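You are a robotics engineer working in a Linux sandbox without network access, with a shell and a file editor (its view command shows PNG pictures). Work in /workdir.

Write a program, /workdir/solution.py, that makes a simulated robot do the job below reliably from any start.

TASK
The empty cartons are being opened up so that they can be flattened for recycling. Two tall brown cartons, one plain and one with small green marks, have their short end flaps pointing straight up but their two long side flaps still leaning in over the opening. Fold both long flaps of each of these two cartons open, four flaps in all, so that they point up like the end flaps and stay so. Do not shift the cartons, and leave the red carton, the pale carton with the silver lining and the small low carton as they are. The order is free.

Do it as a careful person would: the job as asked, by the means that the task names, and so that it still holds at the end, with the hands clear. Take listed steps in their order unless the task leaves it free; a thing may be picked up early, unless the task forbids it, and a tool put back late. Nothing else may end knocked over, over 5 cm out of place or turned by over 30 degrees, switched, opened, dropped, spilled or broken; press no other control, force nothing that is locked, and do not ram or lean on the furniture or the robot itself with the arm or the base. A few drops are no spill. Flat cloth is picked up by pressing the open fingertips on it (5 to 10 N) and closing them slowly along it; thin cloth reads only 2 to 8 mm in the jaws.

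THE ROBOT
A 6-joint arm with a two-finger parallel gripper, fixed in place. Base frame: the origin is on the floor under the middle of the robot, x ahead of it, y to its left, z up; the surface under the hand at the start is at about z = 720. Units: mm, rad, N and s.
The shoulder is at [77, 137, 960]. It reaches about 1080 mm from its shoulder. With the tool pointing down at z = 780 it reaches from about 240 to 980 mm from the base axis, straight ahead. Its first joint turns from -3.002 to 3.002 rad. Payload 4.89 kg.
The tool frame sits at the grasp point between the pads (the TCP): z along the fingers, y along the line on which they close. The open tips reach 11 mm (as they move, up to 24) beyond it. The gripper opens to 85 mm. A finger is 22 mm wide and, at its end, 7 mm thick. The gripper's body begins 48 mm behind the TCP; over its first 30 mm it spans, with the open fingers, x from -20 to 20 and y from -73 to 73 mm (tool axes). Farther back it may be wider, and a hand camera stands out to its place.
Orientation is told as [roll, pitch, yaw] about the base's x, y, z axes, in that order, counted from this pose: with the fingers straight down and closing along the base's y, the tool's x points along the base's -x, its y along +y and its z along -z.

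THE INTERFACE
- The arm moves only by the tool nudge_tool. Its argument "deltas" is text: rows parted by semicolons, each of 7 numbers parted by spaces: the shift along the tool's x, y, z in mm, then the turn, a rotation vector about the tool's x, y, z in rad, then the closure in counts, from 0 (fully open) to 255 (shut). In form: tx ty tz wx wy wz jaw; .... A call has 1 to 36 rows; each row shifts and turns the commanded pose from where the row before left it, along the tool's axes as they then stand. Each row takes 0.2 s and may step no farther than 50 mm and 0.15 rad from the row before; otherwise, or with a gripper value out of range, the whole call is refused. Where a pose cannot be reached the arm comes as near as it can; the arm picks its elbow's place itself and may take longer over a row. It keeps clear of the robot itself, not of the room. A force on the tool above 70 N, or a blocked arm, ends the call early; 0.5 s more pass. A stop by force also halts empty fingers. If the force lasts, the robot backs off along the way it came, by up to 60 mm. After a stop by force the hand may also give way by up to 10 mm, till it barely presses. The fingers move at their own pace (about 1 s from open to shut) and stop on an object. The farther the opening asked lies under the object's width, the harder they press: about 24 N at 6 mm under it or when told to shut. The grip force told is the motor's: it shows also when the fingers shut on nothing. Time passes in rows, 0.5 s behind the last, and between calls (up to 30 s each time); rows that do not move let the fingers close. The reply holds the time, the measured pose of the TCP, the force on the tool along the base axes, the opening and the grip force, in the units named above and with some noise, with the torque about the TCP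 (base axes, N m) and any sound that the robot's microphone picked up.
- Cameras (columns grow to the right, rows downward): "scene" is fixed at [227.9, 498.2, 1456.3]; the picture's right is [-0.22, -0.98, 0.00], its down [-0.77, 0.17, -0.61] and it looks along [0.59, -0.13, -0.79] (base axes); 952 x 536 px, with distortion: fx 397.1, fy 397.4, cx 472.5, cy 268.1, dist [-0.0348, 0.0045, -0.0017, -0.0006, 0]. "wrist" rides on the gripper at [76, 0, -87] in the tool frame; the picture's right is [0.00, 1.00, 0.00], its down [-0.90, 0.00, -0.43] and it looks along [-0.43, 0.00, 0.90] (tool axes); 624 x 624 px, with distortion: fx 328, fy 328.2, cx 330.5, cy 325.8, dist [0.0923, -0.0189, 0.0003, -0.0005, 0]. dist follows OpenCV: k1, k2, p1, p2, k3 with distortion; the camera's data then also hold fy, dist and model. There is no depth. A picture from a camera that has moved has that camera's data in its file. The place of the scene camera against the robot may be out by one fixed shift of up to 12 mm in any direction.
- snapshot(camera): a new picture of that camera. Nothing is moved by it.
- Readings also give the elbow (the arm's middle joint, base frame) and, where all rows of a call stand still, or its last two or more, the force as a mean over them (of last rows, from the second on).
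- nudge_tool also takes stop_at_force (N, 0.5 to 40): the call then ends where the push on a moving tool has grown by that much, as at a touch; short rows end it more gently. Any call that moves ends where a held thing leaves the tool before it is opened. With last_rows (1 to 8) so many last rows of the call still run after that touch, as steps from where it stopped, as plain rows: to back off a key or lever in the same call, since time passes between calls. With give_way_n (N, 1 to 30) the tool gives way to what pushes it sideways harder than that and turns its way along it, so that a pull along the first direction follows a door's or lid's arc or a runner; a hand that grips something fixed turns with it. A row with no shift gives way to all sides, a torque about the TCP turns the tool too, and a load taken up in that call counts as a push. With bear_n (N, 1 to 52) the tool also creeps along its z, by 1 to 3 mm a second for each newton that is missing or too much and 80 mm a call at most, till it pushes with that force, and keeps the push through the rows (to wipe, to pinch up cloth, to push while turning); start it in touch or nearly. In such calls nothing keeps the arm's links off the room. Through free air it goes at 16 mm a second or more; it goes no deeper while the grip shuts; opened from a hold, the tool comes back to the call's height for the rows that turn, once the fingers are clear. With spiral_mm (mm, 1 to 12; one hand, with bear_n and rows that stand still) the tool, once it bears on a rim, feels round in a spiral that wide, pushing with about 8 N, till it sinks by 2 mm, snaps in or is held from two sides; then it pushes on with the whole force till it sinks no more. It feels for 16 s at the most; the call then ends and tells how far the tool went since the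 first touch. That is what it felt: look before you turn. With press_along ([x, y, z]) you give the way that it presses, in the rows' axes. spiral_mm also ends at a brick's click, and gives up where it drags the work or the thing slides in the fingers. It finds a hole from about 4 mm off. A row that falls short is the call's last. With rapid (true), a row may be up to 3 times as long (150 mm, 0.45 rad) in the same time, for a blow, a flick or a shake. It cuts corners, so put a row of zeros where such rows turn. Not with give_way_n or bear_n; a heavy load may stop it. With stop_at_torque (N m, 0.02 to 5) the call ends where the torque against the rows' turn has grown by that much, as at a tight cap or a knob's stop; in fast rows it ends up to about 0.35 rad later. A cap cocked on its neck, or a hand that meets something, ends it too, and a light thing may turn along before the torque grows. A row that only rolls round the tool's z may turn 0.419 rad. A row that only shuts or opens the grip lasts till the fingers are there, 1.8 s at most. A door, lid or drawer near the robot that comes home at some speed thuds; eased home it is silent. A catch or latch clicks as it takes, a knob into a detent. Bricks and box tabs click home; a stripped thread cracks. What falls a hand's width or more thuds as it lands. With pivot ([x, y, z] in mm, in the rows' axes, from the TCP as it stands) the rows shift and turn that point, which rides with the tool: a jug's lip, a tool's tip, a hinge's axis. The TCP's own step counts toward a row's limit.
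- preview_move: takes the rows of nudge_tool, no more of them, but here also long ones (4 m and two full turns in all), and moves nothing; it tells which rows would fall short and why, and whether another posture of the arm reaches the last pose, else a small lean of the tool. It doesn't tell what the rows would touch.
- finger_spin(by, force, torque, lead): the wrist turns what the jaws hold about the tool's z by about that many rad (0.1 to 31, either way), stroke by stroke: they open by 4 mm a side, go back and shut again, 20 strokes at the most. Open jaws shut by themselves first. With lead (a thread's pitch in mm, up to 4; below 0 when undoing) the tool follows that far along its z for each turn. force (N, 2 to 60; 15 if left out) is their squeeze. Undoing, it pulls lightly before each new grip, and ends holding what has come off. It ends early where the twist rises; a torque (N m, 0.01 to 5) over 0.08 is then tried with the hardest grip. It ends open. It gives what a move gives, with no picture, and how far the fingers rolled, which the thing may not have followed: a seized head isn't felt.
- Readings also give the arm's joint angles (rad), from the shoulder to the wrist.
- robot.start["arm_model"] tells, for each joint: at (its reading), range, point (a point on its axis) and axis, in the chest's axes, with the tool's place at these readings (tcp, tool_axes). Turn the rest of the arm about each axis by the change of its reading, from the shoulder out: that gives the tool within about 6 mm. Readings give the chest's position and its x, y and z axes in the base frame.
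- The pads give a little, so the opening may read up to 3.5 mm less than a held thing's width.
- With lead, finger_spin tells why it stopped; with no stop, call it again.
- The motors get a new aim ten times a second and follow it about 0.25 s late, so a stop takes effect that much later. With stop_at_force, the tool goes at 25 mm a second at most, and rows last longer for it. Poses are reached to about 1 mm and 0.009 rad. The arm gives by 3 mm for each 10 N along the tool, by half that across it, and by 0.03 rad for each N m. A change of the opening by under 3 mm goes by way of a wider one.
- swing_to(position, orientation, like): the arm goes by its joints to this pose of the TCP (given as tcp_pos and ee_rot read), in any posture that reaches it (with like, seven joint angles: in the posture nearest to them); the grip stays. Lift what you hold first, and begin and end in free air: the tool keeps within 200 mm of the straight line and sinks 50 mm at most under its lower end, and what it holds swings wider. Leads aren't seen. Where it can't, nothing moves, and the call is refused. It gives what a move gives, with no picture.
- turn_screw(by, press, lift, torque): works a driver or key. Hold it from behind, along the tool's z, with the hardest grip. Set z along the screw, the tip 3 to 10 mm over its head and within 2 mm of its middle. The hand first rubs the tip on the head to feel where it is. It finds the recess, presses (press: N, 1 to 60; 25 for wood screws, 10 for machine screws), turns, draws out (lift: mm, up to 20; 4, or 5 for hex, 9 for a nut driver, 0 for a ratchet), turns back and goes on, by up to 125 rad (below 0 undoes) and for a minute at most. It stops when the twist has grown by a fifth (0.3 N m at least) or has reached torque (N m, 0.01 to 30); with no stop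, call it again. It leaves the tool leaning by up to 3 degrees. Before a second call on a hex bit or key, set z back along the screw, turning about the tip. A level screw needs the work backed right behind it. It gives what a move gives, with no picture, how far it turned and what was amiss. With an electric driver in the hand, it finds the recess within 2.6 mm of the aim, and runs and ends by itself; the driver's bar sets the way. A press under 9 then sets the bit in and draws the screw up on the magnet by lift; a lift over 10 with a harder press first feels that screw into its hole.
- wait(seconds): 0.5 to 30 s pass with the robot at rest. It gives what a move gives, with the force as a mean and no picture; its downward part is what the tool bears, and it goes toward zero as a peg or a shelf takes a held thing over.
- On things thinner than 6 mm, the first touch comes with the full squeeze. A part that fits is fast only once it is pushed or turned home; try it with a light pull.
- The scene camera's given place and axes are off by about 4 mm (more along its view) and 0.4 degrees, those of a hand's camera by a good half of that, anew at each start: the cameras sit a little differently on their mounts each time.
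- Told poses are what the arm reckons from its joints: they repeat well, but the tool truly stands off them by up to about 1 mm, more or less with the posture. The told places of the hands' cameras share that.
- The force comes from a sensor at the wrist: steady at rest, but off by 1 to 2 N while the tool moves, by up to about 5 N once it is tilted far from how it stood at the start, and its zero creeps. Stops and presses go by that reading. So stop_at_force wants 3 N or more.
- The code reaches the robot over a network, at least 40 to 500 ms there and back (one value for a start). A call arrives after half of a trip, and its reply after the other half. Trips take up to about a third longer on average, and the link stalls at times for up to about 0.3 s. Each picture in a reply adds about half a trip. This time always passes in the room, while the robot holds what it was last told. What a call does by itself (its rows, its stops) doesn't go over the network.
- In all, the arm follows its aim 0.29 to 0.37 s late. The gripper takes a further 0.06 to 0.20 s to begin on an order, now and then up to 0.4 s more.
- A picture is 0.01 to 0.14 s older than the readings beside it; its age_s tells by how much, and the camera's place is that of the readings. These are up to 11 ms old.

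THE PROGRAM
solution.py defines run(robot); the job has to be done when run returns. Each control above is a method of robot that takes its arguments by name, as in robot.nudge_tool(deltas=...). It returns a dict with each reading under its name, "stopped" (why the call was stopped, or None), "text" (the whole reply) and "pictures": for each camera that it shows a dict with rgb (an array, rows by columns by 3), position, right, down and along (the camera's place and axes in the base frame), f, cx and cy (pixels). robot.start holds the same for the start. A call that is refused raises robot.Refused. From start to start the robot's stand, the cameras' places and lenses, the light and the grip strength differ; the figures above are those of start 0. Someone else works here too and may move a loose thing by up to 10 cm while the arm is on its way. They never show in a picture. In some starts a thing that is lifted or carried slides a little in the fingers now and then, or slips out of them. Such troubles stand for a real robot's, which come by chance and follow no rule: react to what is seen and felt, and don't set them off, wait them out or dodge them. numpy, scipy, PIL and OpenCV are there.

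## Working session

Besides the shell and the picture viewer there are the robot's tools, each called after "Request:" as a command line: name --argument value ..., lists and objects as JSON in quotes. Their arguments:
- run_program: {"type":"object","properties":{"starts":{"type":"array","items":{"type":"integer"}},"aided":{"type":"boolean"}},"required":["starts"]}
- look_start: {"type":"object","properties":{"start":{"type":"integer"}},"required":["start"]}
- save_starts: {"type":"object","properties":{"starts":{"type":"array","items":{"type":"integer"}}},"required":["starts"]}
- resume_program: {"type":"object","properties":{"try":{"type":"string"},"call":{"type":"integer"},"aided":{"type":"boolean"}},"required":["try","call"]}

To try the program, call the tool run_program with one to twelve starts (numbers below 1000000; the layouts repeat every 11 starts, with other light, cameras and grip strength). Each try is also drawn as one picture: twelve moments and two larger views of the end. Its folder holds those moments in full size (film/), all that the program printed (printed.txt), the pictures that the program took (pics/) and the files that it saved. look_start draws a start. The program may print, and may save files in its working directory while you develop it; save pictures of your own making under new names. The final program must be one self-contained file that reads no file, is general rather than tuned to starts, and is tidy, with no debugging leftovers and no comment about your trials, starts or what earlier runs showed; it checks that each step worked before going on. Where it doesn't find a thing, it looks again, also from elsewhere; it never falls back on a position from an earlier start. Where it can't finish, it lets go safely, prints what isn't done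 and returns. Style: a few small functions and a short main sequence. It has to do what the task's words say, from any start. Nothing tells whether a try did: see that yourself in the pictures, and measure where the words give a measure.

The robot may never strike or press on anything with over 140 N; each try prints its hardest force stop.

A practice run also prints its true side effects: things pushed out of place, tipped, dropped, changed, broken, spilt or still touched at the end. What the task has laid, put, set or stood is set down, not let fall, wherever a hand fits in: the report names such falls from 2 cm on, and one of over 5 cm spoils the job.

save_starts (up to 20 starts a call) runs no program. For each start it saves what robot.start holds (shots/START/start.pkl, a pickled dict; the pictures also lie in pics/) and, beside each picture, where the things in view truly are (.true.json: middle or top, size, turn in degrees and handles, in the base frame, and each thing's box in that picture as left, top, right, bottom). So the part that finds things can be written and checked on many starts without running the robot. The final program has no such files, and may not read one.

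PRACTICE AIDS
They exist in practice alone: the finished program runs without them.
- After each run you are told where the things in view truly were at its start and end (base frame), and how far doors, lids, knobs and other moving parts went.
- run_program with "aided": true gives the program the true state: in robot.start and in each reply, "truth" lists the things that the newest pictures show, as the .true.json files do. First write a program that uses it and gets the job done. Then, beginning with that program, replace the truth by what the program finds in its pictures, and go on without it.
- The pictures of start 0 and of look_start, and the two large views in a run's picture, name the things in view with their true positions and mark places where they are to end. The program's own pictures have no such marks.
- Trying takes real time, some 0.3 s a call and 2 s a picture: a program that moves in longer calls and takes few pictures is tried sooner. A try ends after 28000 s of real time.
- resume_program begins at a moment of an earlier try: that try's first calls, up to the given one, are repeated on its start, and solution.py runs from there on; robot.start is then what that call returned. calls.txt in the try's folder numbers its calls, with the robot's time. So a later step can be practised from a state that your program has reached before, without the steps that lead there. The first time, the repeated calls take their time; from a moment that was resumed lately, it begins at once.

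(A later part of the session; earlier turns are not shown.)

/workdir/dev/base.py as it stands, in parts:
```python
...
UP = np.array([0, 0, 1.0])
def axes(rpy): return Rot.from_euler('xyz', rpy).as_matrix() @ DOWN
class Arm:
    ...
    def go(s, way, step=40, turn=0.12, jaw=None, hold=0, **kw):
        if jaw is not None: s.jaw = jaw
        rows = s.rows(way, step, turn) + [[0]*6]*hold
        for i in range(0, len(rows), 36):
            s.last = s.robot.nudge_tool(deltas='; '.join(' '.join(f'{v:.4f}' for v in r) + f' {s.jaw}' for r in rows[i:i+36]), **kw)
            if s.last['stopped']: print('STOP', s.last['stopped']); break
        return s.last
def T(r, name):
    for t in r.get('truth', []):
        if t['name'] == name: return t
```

View /workdir/pics/m.png

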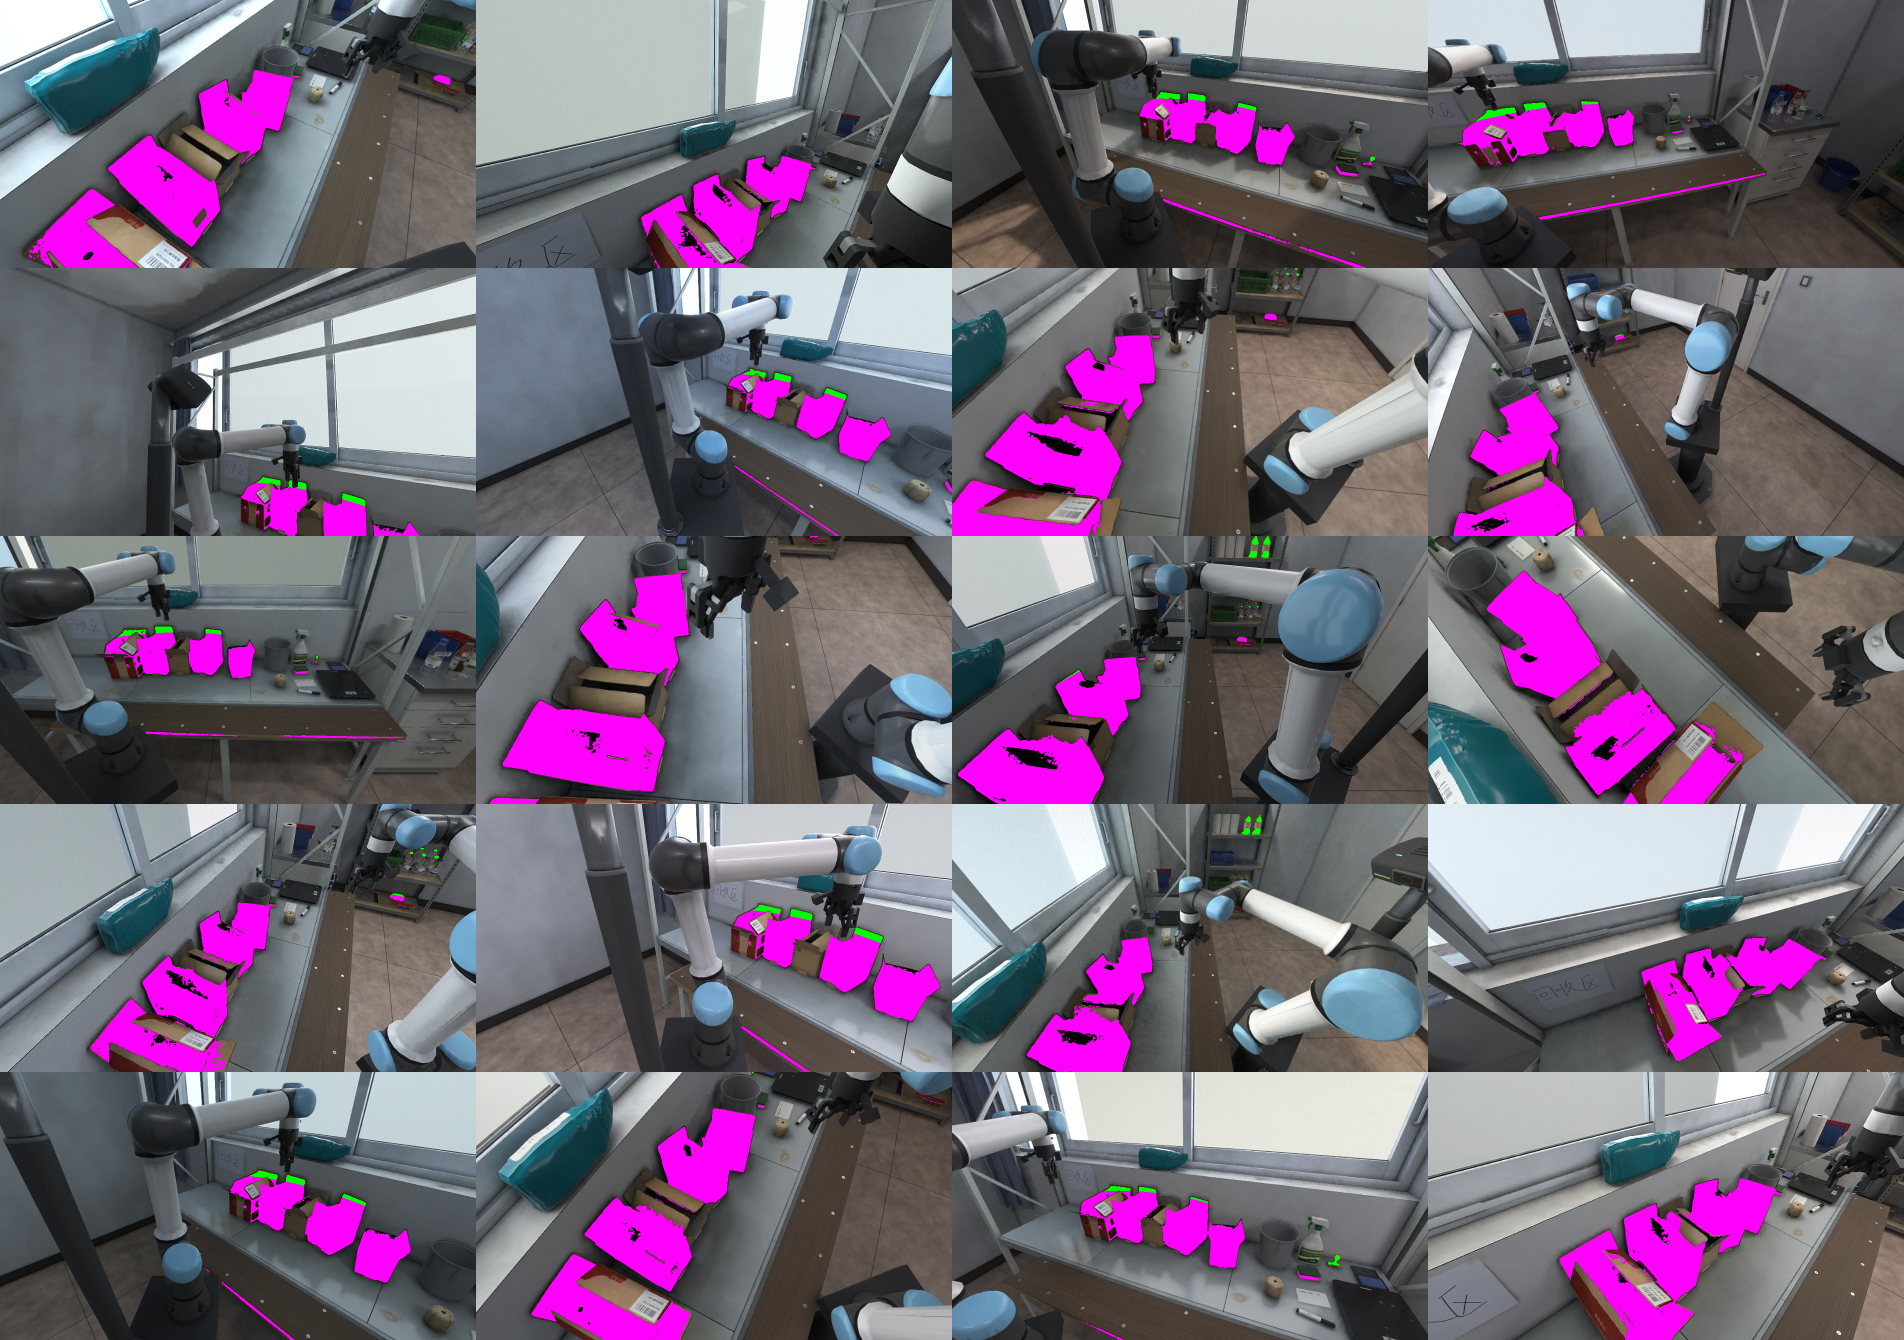

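```bash
cd /workdir; cat dev/base.py > solution.py; cat >> solution.py <<'EOF'
import cv2
def rays(pic, uv):
    K = np.array([[pic['f'],0,pic['cx']],[0,pic.get('fy',pic['f']),pic['cy']],[0,0,1]])
    n = cv2.undistortPoints(np.float32(uv).reshape(-1,1,2), K, np.array(pic.get('dist',np.zeros(5)),float)).reshape(-1,2)
    return n[:,:1]*pic['right']+n[:,1:]*pic['down']+pic['along']
def card(rgb):
    im = cv2.GaussianBlur(rgb.astype(np.float32),(0,0),1.2)+4
    lg = np.log(im)
    warm = lg[...,0]-lg[...,2]; red = lg[...,0]-lg[...,1]
    grey = (np.abs(warm)<0.35)&(im.mean(2)>40)&(im.max(2)<250)
    warm -= np.median(warm[grey]); red -= np.median(red[grey])
    return (warm>0.55)&(red>0.1*warm)&(red<0.55*warm)
def run(robot):
    a = Arm(robot); log = []
    p = robot.start['pictures']['scene']
    rng = np.random.default_rng(int(p['f'] * 10))
    def snap(tag):
        s = robot.snapshot(camera='wrist')
        log.append(dict(tag=tag, pic=s['pictures']['wrist'], truth=s['truth'], tcp=a.last['tcp_pos'], rot=a.last['ee_rot']))
        return s
    def look(eye, yaw, tag, pitch=0.35):
        R = axes([0, -pitch, yaw]); q = eye - R @ [76, 0, -87]
        r = a.go([(q, R)], jaw=0, hold=1)
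        e = np.linalg.norm(np.array(r['tcp_pos']) - q)
        if e > 3: print('short', tag, e)
        return snap(tag)
    m=card(p['rgb']); v,u=np.nonzero(m); d=rays(p,np.c_[u,v]); t=(860-p['position'][2])/d[:,2]; q=p['position']+t[:,None]*d
    ok=(t>0)&(np.hypot(q[:,0],q[:,1])<1200)
    mid = np.average(q[ok],0,(t**2/np.abs(d[:,2]))[ok])
    az = np.arctan2(mid[1], mid[0]); ax = np.array([np.cos(az), np.sin(az), 0]); n = np.cross(UP, ax)
    for off in (-280, -140, 0, 140, 280):
        eye = mid - 300 * ax + off * n; eye[2] = 1380
        look(eye, az, 'survey')
    for c, L in [('green-marked', 77), ('plain', 72)]:
        l = T(robot.start, c + ' carton top left flap'); r = T(robot.start, c + ' carton top right flap')
        ctr = (np.array(l['pivot']) + r['pivot']) / 2; ax = np.array(l['axis']); ax /= np.linalg.norm(ax)
        W = np.linalg.norm(np.array(l['pivot']) - r['pivot']) / 2
        n = np.cross(UP, ax); yaw = np.arctan2(ax[1], ax[0])
        err = rng.uniform(-12, 12, 3); dy = rng.uniform(-.06, .06)
        for off in (100, 0, -100):
            look(ctr + err - 180 * ax + off * n + 310 * UP, yaw + dy, c + ' before')
        R = axes([0, -0.17, yaw])
        def P(y, z): return ctr + n * y + UP * z - 24 * R[:, 2]
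        a.go([(P(0, 120), R)], jaw=255, hold=3)
        snap(c + ' hover')
        for side in (1, -1):
            def arc(deg):
                t = np.radians(deg); rad = L - 16
                if deg > 0: return P(side * (W - L * np.sin(t) - 9), L * np.cos(t) - 16)
                return P(side * (W - rad * np.sin(t) - 9), rad * np.cos(t))
            name = c + ' carton top ' + ('left' if side > 0 else 'right') + ' flap'
            goal = rng.uniform(-36, -8)
            r = a.go([(P(0, L * .707 - 16), R)], step=15)
            r = a.go([(arc(d), R) for d in np.linspace(45, goal, 18)], step=8, hold=2)
            peak = T(r, name)['now']
            r = a.go([(arc(d), R) for d in np.linspace(goal, 40, 8)], step=12)
            print(name, 'goal', round(goal, 1), 'peak', peak, 'rest', T(r, name)['now'], 'pivot', T(r, name)['pivot'])
        a.go([(P(0, 130), R)], step=20)
        for off in (100, 0, -100):
            s = look(ctr - 180 * ax + off * n + 310 * UP, yaw, c + ' after')
        print(c, [T(s, c + ' carton top ' + k + ' flap')['now'] for k in ('left', 'right')])
    pickle.dump(log, open('log.pkl', 'wb'))
EOF
```

```text
(no output)
```

Request:
run_program --starts '[1,2,3,4]' --aided true

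```text
start 1: the program ran to its end; ended at 83 s after 52 calls; force stops 0; side effects: none; picture: runs/004_start1/film.png
truly, at the start (base frame, mm): plain carton top left flap middle [786.0, 438.0, 937.0], turned to 45.0 degrees (shut 90.0, open 0.0); plain carton top right flap middle [833.0, 353.0, 937.0], turned to 45.0 degrees (shut 90.0, open 0.0); green-marked carton top left flap middle [536.0, 682.0, 949.0], turned to 45.0 degrees (shut 90.0, open 0.0); green-marked carton top right flap middle [603.0, 606.0, 949.0], turned to 45.0 degrees (shut 90.0, open 0.0); red carton top front flap middle [278.0, 632.0, 920.0], turned to -52.1 degrees (shut 90.0, open 0.0); green-marked carton top front flap middle [475.0, 561.0, 956.0], turned to -1.0 degrees (shut 90.0, open 0.0)
truly, at the end (base frame, mm): plain carton top left flap middle [770.0, 467.0, 947.0], turned to -11.2 degrees (shut 90.0, open 0.0); plain carton top right flap middle [848.0, 326.0, 948.0], turned to -6.9 degrees (shut 90.0, open 0.0); green-marked carton top left flap middle [519.0, 701.0, 960.0], turned to 3.0 degrees (shut 90.0, open 0.0); green-marked carton top right flap middle [629.0, 576.0, 958.0], turned to -18.9 degrees (shut 90.0, open 0.0); plain carton top front flap middle [716.0, 343.0, 945.0], turned to 1.1 degrees (shut 90.0, open 0.0); small carton top left flap middle [877.0, 254.0, 889.0], turned to -12.0 degrees (shut 90.0, open 0.0); plain carton top back flap middle [908.0, 450.0, 944.0], turned to -8.1 degrees (shut 90.0, open 0.0); small carton top front flap middle [900.0, 150.0, 875.0], turned to 48.0 degrees (shut 90.0, open 0.0); small carton top back flap middle [980.0, 273.0, 873.0], turned to 52.0 degrees (shut 90.0, open 0.0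); plain carton side panel middle [846.0, 330.0, 817.0], turned to -0.0 degrees (shut 0.0, open 88.0); foil-lined carton top right flap middle [719.0, 503.0, 897.0], turned to 61.1 degrees (shut 90.0, open 0.0); plain carton middle [716.0, 343.0, 817.0], turned -61.0 degrees; small carton top right flap middle [1008.0, 168.0, 887.0], turned to -20.0 degrees (shut 90.0, open 0.0); foil-lined carton top front flap middle [593.0, 444.0, 906.0], turned to -35.0 degrees (shut 90.0, open 0.0); small carton far side panel middle [883.0, 250.0, 789.0], turned to 0.0 degrees (shut 0.0, open 88.0); plain carton far side panel middle [774.0, 460.0, 817.0], turned to 0.0 degrees (shut 0.0, open 88.0)
truly, parts that move: plain carton top left flap turns from 90 (shut) to 0 (open) degrees: 45 at the start, -32.6 to 45 on the way, -11.2 at the end; plain carton top right flap turns from 90 (shut) to 0 (open) degrees: 45 at the start, -25.1 to 45.1 on the way, -6.9 at the end; green-marked carton top left flap turns from 90 (shut) to 0 (open) degrees: 45 at the start, -21.5 to 45 on the way, 3 at the end; green-marked carton top right flap turns from 90 (shut) to 0 (open) degrees: 45 at the start, -33.4 to 45.1 on the way, -18.9 at the end; red carton top front flap turns from 90 (shut) to 0 (open) degrees: -52.1 at the start, -52.1 to -52.1 on the way, -52.1 at the end; green-marked carton top front flap turns from 90 (shut) to 0 (open) degrees: -1 at the start, -1 to -1 on the way, -1 at the end; plain carton top front flap turns from 90 (shut) to 0 (open) degrees: 1.5 at the start, 1.1 to 1.5 on the way, 1.1 at the end; foil-lined carton top front flap turns from 90 (shut) to 0 (open) degrees: -35 at the start, -35 to -35 on the way, -35 at the end
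green-marked carton top left flap goal -21.9 peak -21.5 rest -2.1 pivot [517.0, 703.0, 921.0]
green-marked carton top right flap goal -35.3 peak -33.4 rest -18.9 pivot [621.0, 586.0, 921.0]
green-marked [3.0, -18.9]
plain carton top left flap goal -35.6 peak -32.6 rest -17.1 pivot [773.0, 461.0, 911.0]
plain carton top right flap goal -25.5 peak -25.1 rest -6.9 pivot [846.0, 330.0, 911.0]
plain [-11.2, -6.9]

start 2: the program ran to its end; ended at 77 s after 52 calls; force stops 0; side effects: none; picture: runs/004_start2/film.png
truly, at the start (base frame, mm): plain carton top left flap middle [751.0, 473.0, 937.0], turned to 45.0 degrees (shut 90.0, open 0.0); plain carton top right flap middle [798.0, 388.0, 937.0], turned to 45.0 degrees (shut 90.0, open 0.0); green-marked carton top left flap middle [500.0, 718.0, 949.0], turned to 45.0 degrees (shut 90.0, open 0.0); green-marked carton top right flap middle [567.0, 641.0, 949.0], turned to 45.0 degrees (shut 90.0, open 0.0); red carton top front flap middle [243.0, 667.0, 920.0], turned to -52.1 degrees (shut 90.0, open 0.0); green-marked carton top front flap middle [440.0, 596.0, 956.0], turned to -1.0 degrees (shut 90.0, open 0.0); red carton top right flap middle [402.0, 753.0, 925.0], turned to 50.2 degrees (shut 90.0, open 0.0); green-marked carton middle [440.0, 597.0, 822.0], turned -48.0 degrees; red carton middle [269.0, 695.0, 808.0], turned -42.0 degrees; foil-lined carton top front flap middle [558.0, 480.0, 906.0], turned to -35.0 degrees (shut 90.0, open 0.0); red carton top left flap middle [302.0, 844.0, 937.0], turned to 27.0 degrees (shut 90.0, open 0.0); red carton side panel middle [429.0, 728.0, 808.0], turned to -0.0 degrees (shut 0.0, open 88.0); green-marked carton tape length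 middle [439.0, 595.0, 729.0], turned to -90.2 degrees (shut 0.0, open 165.0); green-marked carton far side panel middle [482.0, 738.0, 822.0], turned to 0.0 degrees (shut 0.0, open 88.0)
truly, at the end (base frame, mm): plain carton top left flap middle [737.0, 497.0, 948.0], turned to -2.7 degrees (shut 90.0, open 0.0); plain carton top right flap middle [812.0, 362.0, 948.0], turned to -6.1 degrees (shut 90.0, open 0.0); green-marked carton top left flap middle [481.0, 739.0, 960.0], turned to -2.7 degrees (shut 90.0, open 0.0); green-marked carton top right flap middle [587.0, 619.0, 960.0], turned to -4.4 degrees (shut 90.0, open 0.0); plain carton top front flap middle [681.0, 379.0, 945.0], turned to 1.1 degrees (shut 90.0, open 0.0); small carton top left flap middle [841.0, 289.0, 889.0], turned to -12.0 degrees (shut 90.0, open 0.0); plain carton top back flap middle [873.0, 485.0, 944.0], turned to -8.1 degrees (shut 90.0, open 0.0); small carton top front flap middle [865.0, 186.0, 875.0], turned to 48.0 degrees (shut 90.0, open 0.0); small carton top back flap middle [944.0, 308.0, 873.0], turned to 52.0 degrees (shut 90.0, open 0.0); plain carton side panel middle [810.0, 365.0, 817.0], turned to -0.0 degrees (shut 0.0, open 88.0); foil-lined carton top right flap middle [684.0, 539.0, 897.0], turned to 61.1 degrees (shut 90.0, open 0.0); plain carton middle [680.0, 378.0, 817.0], turned -61.0 degrees; small carton top right flap middle [973.0, 204.0, 887.0], turned to -20.0 degrees (shut 90.0, open 0.0); foil-lined carton top front flap middle [558.0, 480.0, 906.0], turned to -35.0 degrees (shut 90.0, open 0.0); small carton far side panel middle [847.0, 285.0, 789.0], turned to 0.0 degrees (shut 0.0, open 88.0); plain carton far side panel middle [738.0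, 496.0, 817.0], turned to 0.0 degrees (shut 0.0, open 88.0)
truly, parts that move: plain carton top left flap turns from 90 (shut) to 0 (open) degrees: 45 at the start, -26.1 to 45 on the way, -2.7 at the end; plain carton top right flap turns from 90 (shut) to 0 (open) degrees: 45 at the start, -24.4 to 45.1 on the way, -6.1 at the end; green-marked carton top left flap turns from 90 (shut) to 0 (open) degrees: 45 at the start, -25.3 to 45 on the way, -2.7 at the end; green-marked carton top right flap turns from 90 (shut) to 0 (open) degrees: 45 at the start, -23.1 to 45.1 on the way, -4.4 at the end; red carton top front flap turns from 90 (shut) to 0 (open) degrees: -52.1 at the start, -52.1 to -52.1 on the way, -52.1 at the end; green-marked carton top front flap turns from 90 (shut) to 0 (open) degrees: -1 at the start, -1 to -1 on the way, -1 at the end; red carton top right flap turns from 90 (shut) to 0 (open) degrees: 50.2 at the start, 50.2 to 50.2 on the way, 50.2 at the end; foil-lined carton top front flap turns from 90 (shut) to 0 (open) degrees: -35 at the start, -35 to -35 on the way, -35 at the end
green-marked carton top left flap goal -26.4 peak -25.3 rest -8.2 pivot [482.0, 738.0, 921.0]
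green-marked carton top right flap goal -24.1 peak -23.1 rest -4.4 pivot [586.0, 621.0, 921.0]
green-marked [-2.7, -4.4]
plain carton top left flap goal -27.0 peak -26.1 rest -8.3 pivot [738.0, 496.0, 911.0]
plain carton top right flap goal -25.2 peak -24.4 rest -6.1 pivot [810.0, 365.0, 911.0]
plain [-2.7, -6.1]

start 3: the program ran to its end; ended at 82 s after 52 calls; force stops 0; side effects: none; picture: runs/004_start3/film.png
truly, at the start (base frame, mm): plain carton top left flap middle [715.0, 438.0, 937.0], turned to 45.0 degrees (shut 90.0, open 0.0); plain carton top right flap middle [762.0, 353.0, 937.0], turned to 45.0 degrees (shut 90.0, open 0.0); green-marked carton top left flap middle [465.0, 682.0, 949.0], turned to 45.0 degrees (shut 90.0, open 0.0); green-marked carton top right flap middle [532.0, 606.0, 949.0], turned to 45.0 degrees (shut 90.0, open 0.0); green-marked carton top front flap middle [404.0, 561.0, 956.0], turned to -1.0 degrees (shut 90.0, open 0.0); red carton top front flap middle [208.0, 632.0, 920.0], turned to -52.1 degrees (shut 90.0, open 0.0); red carton top right flap middle [366.0, 718.0, 925.0], turned to 50.2 degrees (shut 90.0, open 0.0); foil-lined carton top front flap middle [522.0, 444.0, 906.0], turned to -35.0 degrees (shut 90.0, open 0.0); green-marked carton middle [405.0, 561.0, 822.0], turned -48.0 degrees; red carton top left flap middle [267.0, 808.0, 937.0], turned to 27.0 degrees (shut 90.0, open 0.0); foil-lined carton top left flap middle [592.0, 566.0, 903.0], turned to 50.0 degrees (shut 90.0, open 0.0); red carton middle [233.0, 660.0, 808.0], turned -42.0 degrees; red carton side panel middle [394.0, 693.0, 808.0], turned to -0.0 degrees (shut 0.0, open 88.0); green-marked carton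 far side panel middle [447.0, 703.0, 822.0], turned to 0.0 degrees (shut 0.0, open 88.0); green-marked carton top back flap middle [593.0, 727.0, 956.0], turned to -1.0 degrees (shut 90.0, open 0.0); green-marked carton side panel middle [550.0, 586.0, 822.0], turned to -0.0 degrees (shut 0.0, open 88.0)
truly, at the end (base frame, mm): plain carton top left flap middle [706.0, 454.0, 948.0], turned to 10.7 degrees (shut 90.0, open 0.0); plain carton top right flap middle [772.0, 336.0, 948.0], turned to 11.1 degrees (shut 90.0, open 0.0); green-marked carton top left flap middle [445.0, 705.0, 960.0], turned to -4.6 degrees (shut 90.0, open 0.0); green-marked carton top right flap middle [559.0, 576.0, 958.0], turned to -19.9 degrees (shut 90.0, open 0.0); plain carton top front flap middle [646.0, 343.0, 945.0], turned to 1.1 degrees (shut 90.0, open 0.0); small carton top left flap middle [806.0, 254.0, 889.0], turned to -12.0 degrees (shut 90.0, open 0.0); plain carton top back flap middle [837.0, 450.0, 944.0], turned to -8.1 degrees (shut 90.0, open 0.0); small carton top front flap middle [830.0, 150.0, 875.0], turned to 48.0 degrees (shut 90.0, open 0.0); small carton top back flap middle [909.0, 273.0, 873.0], turned to 52.0 degrees (shut 90.0, open 0.0); plain carton side panel middle [775.0, 330.0, 817.0], turned to -0.0 degrees (shut 0.0, open 88.0); foil-lined carton top right flap middle [649.0, 503.0, 897.0], turned to 61.1 degrees (shut 90.0, open 0.0); plain carton middle [645.0, 343.0, 817.0], turned -61.0 degrees; small carton top right flap middle [937.0, 168.0, 887.0], turned to -20.0 degrees (shut 90.0, open 0.0); foil-lined carton top front flap middle [522.0, 444.0, 906.0], turned to -35.0 degrees (shut 90.0, open 0.0); small carton far side panel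 middle [812.0, 250.0, 789.0], turned to 0.0 degrees (shut 0.0, open 88.0); plain carton far side panel middle [703.0, 460.0, 817.0], turned to 0.0 degrees (shut 0.0, open 88.0)
truly, parts that move: plain carton top left flap turns from 90 (shut) to 0 (open) degrees: 45 at the start, -15.5 to 45 on the way, 10.7 at the end; plain carton top right flap turns from 90 (shut) to 0 (open) degrees: 45 at the start, -11.6 to 45.1 on the way, 11.1 at the end; green-marked carton top left flap turns from 90 (shut) to 0 (open) degrees: 45 at the start, -27.1 to 45 on the way, -4.6 at the end; green-marked carton top right flap turns from 90 (shut) to 0 (open) degrees: 45 at the start, -34.2 to 45.1 on the way, -19.9 at the end; green-marked carton top front flap turns from 90 (shut) to 0 (open) degrees: -1 at the start, -1 to -1 on the way, -1 at the end; red carton top front flap turns from 90 (shut) to 0 (open) degrees: -52.1 at the start, -52.1 to -52.1 on the way, -52.1 at the end; red carton top right flap turns from 90 (shut) to 0 (open) degrees: 50.2 at the start, 50.2 to 50.2 on the way, 50.2 at the end; foil-lined carton top front flap turns from 90 (shut) to 0 (open) degrees: -35 at the start, -35 to -35 on the way, -35 at the end
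green-marked carton top left flap goal -28.3 peak -27.1 rest -10.3 pivot [447.0, 703.0, 921.0]
green-marked carton top right flap goal -35.1 peak -34.2 rest -19.9 pivot [550.0, 586.0, 921.0]
green-marked [-4.6, -19.9]
plain carton top left flap goal -16.6 peak -15.5 rest 5.9 pivot [703.0, 460.0, 911.0]
plain carton top right flap goal -10.5 peak -11.6 rest 11.1 pivot [775.0, 330.0, 911.0]
plain [10.7, 11.1]

start 4: the program ran to its end; ended at 74 s after 52 calls; force stops 0; side effects: none; picture: runs/004_start4/film.png
truly, at the start (base frame, mm): plain carton top left flap middle [786.0, 438.0, 937.0], turned to 45.0 degrees (shut 90.0, open 0.0); plain carton top right flap middle [833.0, 353.0, 937.0], turned to 45.0 degrees (shut 90.0, open 0.0); green-marked carton top left flap middle [536.0, 682.0, 949.0], turned to 45.0 degrees (shut 90.0, open 0.0); green-marked carton top right flap middle [603.0, 606.0, 949.0], turned to 45.0 degrees (shut 90.0, open 0.0); foil-lined carton top front flap middle [593.0, 444.0, 906.0], turned to -35.0 degrees (shut 90.0, open 0.0); green-marked carton top front flap middle [475.0, 561.0, 956.0], turned to -1.0 degrees (shut 90.0, open 0.0); plain carton top front flap middle [716.0, 344.0, 945.0], turned to 1.5 degrees (shut 90.0, open 0.0)
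truly, at the end (base frame, mm): plain carton top left flap middle [779.0, 450.0, 946.0], turned to 18.0 degrees (shut 90.0, open 0.0); plain carton top right flap middle [847.0, 328.0, 948.0], turned to -3.5 degrees (shut 90.0, open 0.0); green-marked carton top left flap middle [524.0, 695.0, 959.0], turned to 15.4 degrees (shut 90.0, open 0.0); green-marked carton top right flap middle [628.0, 578.0, 958.0], turned to -15.5 degrees (shut 90.0, open 0.0); plain carton top front flap middle [716.0, 343.0, 945.0], turned to 1.2 degrees (shut 90.0, open 0.0); small carton top left flap middle [877.0, 254.0, 889.0], turned to -12.0 degrees (shut 90.0, open 0.0); plain carton top back flap middle [908.0, 450.0, 944.0], turned to -8.1 degrees (shut 90.0, open 0.0); small carton top front flap middle [900.0, 150.0, 875.0], turned to 48.0 degrees (shut 90.0, open 0.0); small carton top back flap middle [980.0, 273.0, 873.0], turned to 52.0 degrees (shut 90.0, open 0.0); plain carton side panel middle [846.0, 330.0, 817.0], turned to -0.0 degrees (shut 0.0, open 88.0); foil-lined carton top right flap middle [719.0, 503.0, 897.0], turned to 61.1 degrees (shut 90.0, open 0.0); plain carton middle [716.0, 343.0, 817.0], turned -61.0 degrees; small carton top right flap middle [1008.0, 168.0, 887.0], turned to -20.0 degrees (shut 90.0, open 0.0); foil-lined carton top front flap middle [593.0, 444.0, 906.0], turned to -35.0 degrees (shut 90.0, open 0.0); small carton far side panel middle [883.0, 250.0, 789.0], turned to 0.0 degrees (shut 0.0, open 88.0); plain carton far side panel middle [774.0, 460.0, 817.0], turned to 0.0 degrees (shut 0.0, open 88.0)
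truly, parts that move: plain carton top left flap turns from 90 (shut) to 0 (open) degrees: 45 at the start, -10 to 45 on the way, 18 at the end; plain carton top right flap turns from 90 (shut) to 0 (open) degrees: 45 at the start, -21.5 to 45.1 on the way, -3.5 at the end; green-marked carton top left flap turns from 90 (shut) to 0 (open) degrees: 45 at the start, -11.8 to 45 on the way, 15.4 at the end; green-marked carton top right flap turns from 90 (shut) to 0 (open) degrees: 45 at the start, -31 to 45.1 on the way, -15.5 at the end; foil-lined carton top front flap turns from 90 (shut) to 0 (open) degrees: -35 at the start, -35 to -35 on the way, -35 at the end; green-marked carton top front flap turns from 90 (shut) to 0 (open) degrees: -1 at the start, -1 to -1 on the way, -1 at the end; plain carton top front flap turns from 90 (shut) to 0 (open) degrees: 1.5 at the start, 1.1 to 1.5 on the way, 1.2 at the end; red carton top right flap turns from 90 (shut) to 0 (open) degrees: 50.2 at the start, 50.2 to 50.2 on the way, 50.2 at the end
green-marked carton top left flap goal -11.6 peak -11.8 rest 10.6 pivot [517.0, 703.0, 921.0]
green-marked carton top right flap goal -33.0 peak -31.0 rest -15.5 pivot [621.0, 586.0, 921.0]
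green-marked [15.4, -15.5]
plain carton top left flap goal -9.3 peak -10.0 rest 13.4 pivot [773.0, 460.0, 911.0]
plain carton top right flap goal -23.0 peak -21.5 rest -3.5 pivot [846.0, 330.0, 911.0]
plain [18.0, -3.5]
```

```bash
cd /workdir; cat > dev/mont.py <<'EOF'
import pickle, sys, cv2, numpy as np
def mont(ims, cols, size=None, name='pics/m.png'):
    ims=[cv2.resize(i,size,interpolation=cv2.INTER_AREA) if size else i for i in ims]
    while len(ims)%cols: ims.append(np.zeros_like(ims[0]))
    cv2.imwrite(name,np.vstack([np.hstack(ims[r:r+cols]) for r in range(0,len(ims),cols)])[...,::-1])
if __name__=='__main__':
    log=pickle.load(open(sys.argv[1]+'/log.pkl','rb'))
    mont([e['pic']['rgb'] for e in log],5,(380,380))
EOF
python3 dev/mont.py runs/004_start1
```

```text
(no output)
```

View /workdir/pics/m.png

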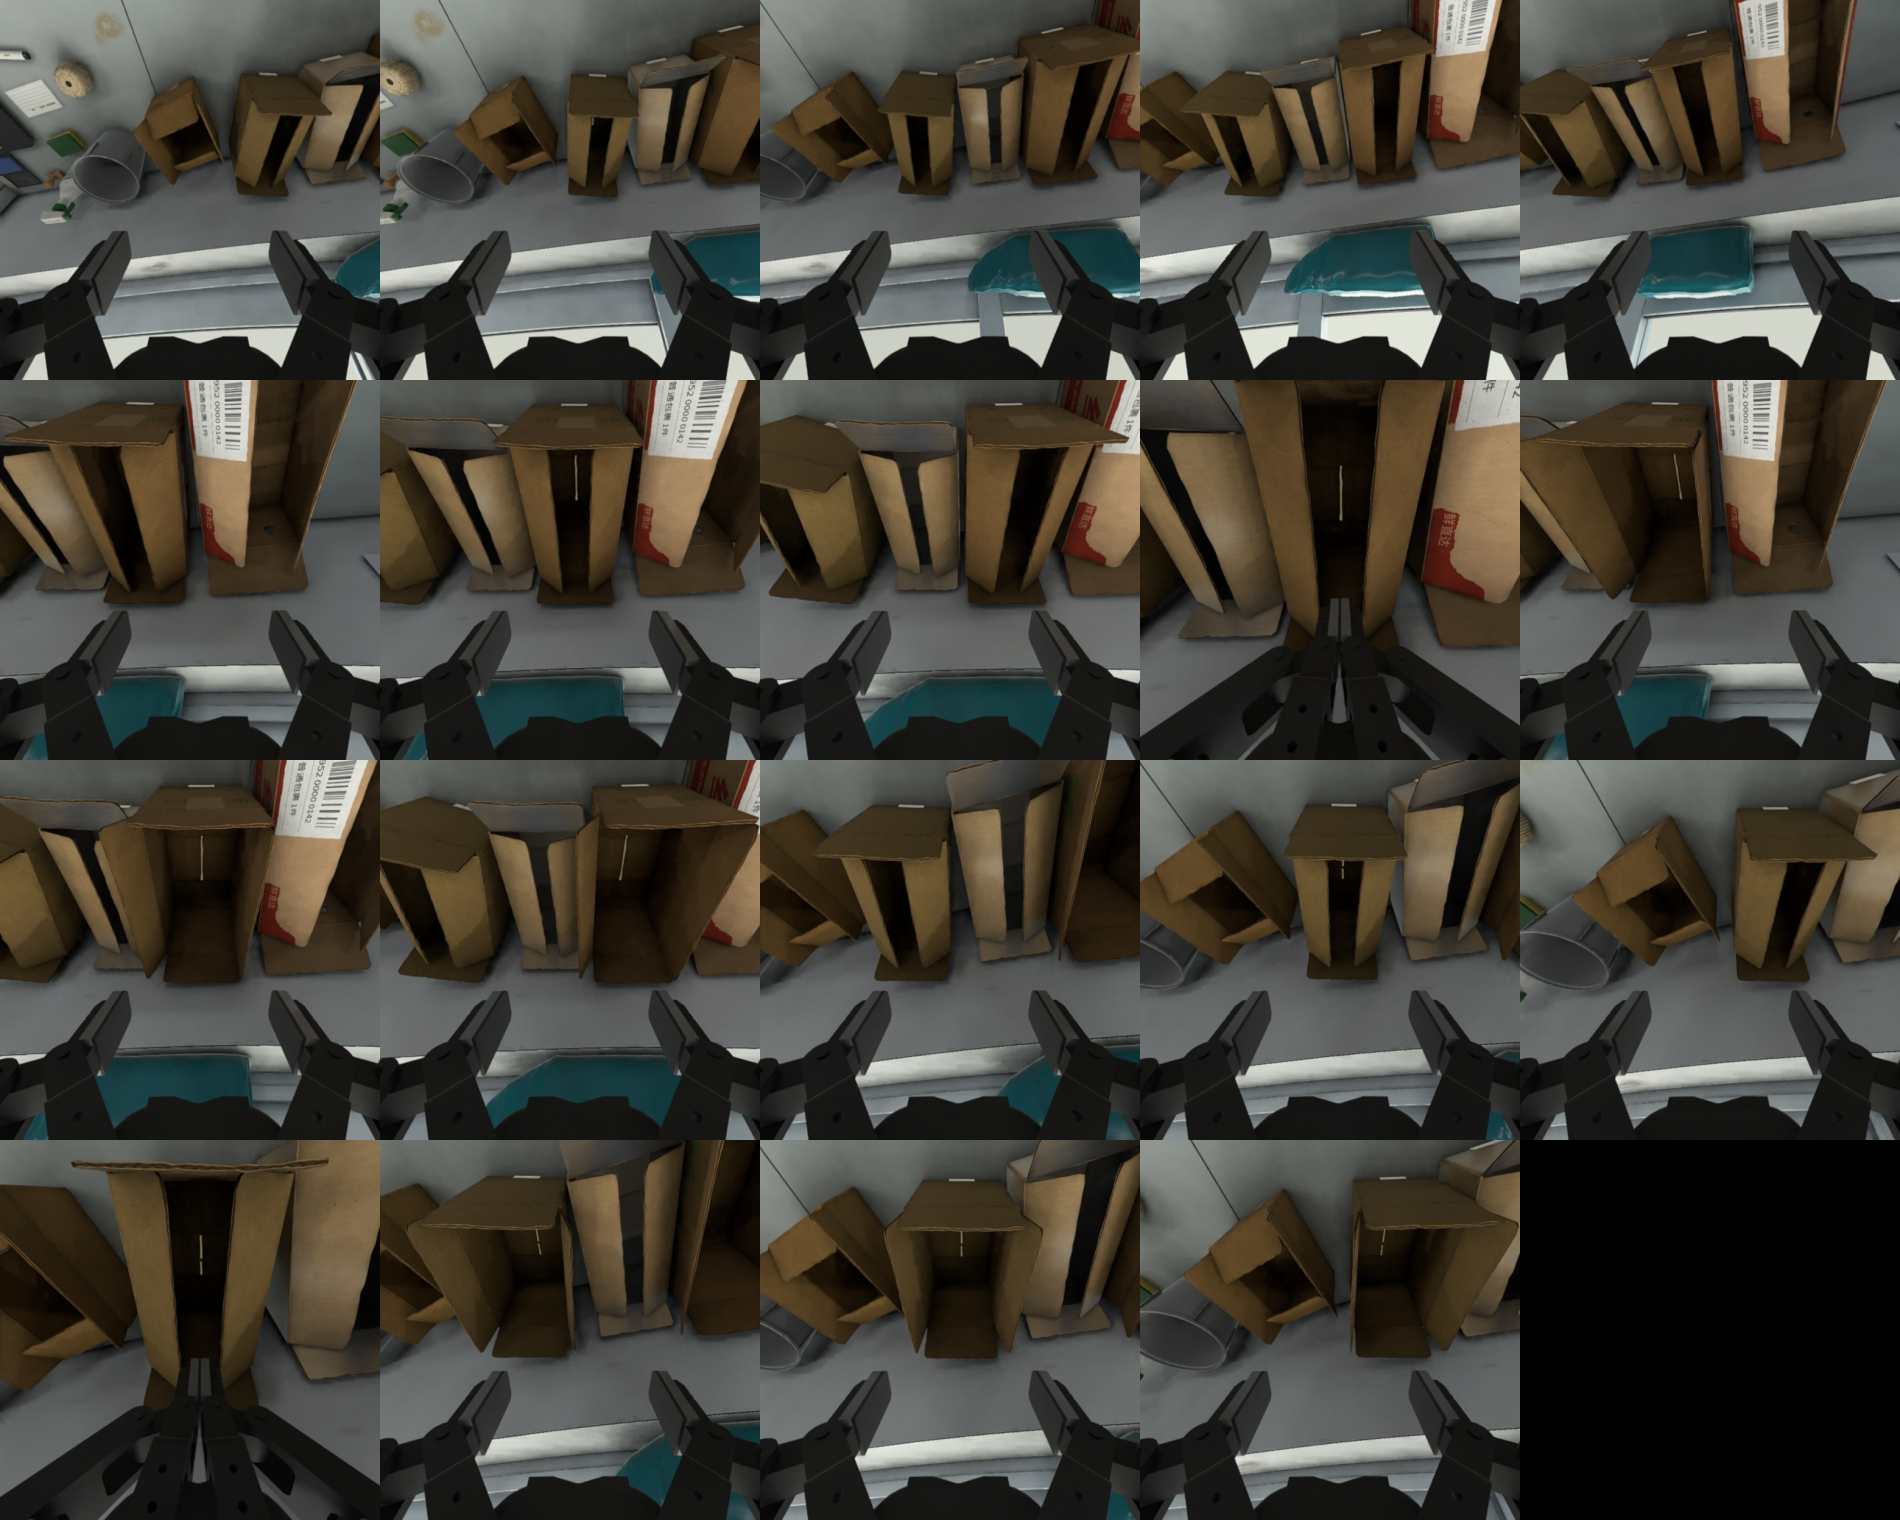

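```bash
cd /workdir; cat > dev/tr.py <<'EOF'
import pickle, numpy as np, cv2
UP=np.array([0,0,1.])
def T(truth,name):
    for t in truth:
        if t['name']==name: return t
def true_carton(truth,c):
    l=T(truth,c+' carton top left flap'); r=T(truth,c+' carton top right flap')
    pl,pr=np.array(l['pivot']),np.array(r['pivot']); ctr=(pl+pr)/2
    d=pl-pr; yaw=np.arctan2(d[1],d[0])-np.pi/2
    return dict(x=ctr[0],y=ctr[1],z=ctr[2],yaw=yaw,w=np.linalg.norm(d)/2,l=107.4 if c=='plain' else 125,aL=l['now'],aR=r['now'])
def project(pic,P):
    q=(P-pic['position'])@np.c_[pic['right'],pic['down'],pic['along']]
    x,y=q[...,0]/q[...,2],q[...,1]/q[...,2]; k1,k2,p1,p2,_=pic['dist']; r2=x*x+y*y; s=1+k1*r2+k2*r2*r2
    return np.stack([pic['f']*(x*s+2*p1*x*y+p2*(r2+2*x*x))+pic['cx'],pic['fy']*(y*s+2*p2*x*y+p1*(r2+2*y*y))+pic['cy']],-1)
EOF
cat > dev/o1.py <<'EOF'
from tr import *; from mont import mont
log=pickle.load(open('runs/004_start3/log.pkl','rb')); out=[]
for e in log:
    if e['tag'] not in('plain before','green-marked after'): continue
    c=e['tag'].split()[0]; m=true_carton(e['truth'],c); pic=e['pic']
    ax=np.array([np.cos(m['yaw']),np.sin(m['yaw']),0]); n=np.cross(UP,ax); o=np.array([m['x'],m['y'],m['z']])
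    w,l=m['w'],m['l']; f=w-1.5
    pts=[]
    for s,a in((1,m['aL']),(-1,m['aR'])):
        a=np.radians(a)
        for u in np.linspace(-l,l,7):
            pts+= [(u,s*w,0),(u,s*(w-f*np.sin(a)),f*np.cos(a))]
    for u in(-l,l):
        for v in np.linspace(-w,w,5): pts.append((u,v,f-2))
    pts+=[(-l,w,725-m['z']),(-l,-w,725-m['z'])]
    P=o+np.array(pts)@np.array([ax,n,UP]); uv=project(pic,P)
    im=np.uint8(255*(pic['rgb']/255)**0.65); im=cv2.resize(im,None,fx=2,fy=2,interpolation=cv2.INTER_CUBIC)
    for p in uv: cv2.circle(im,tuple(np.int32(np.round(p*2+.5))),2,(0,255,255),-1)
    cx=int(np.clip(uv[:,0].mean()*2,310,1248-310)); out.append(im[20:780,cx-310:cx+310])
mont(out,3)
EOF
python3 dev/o1.py
```

```text
(no output)
```

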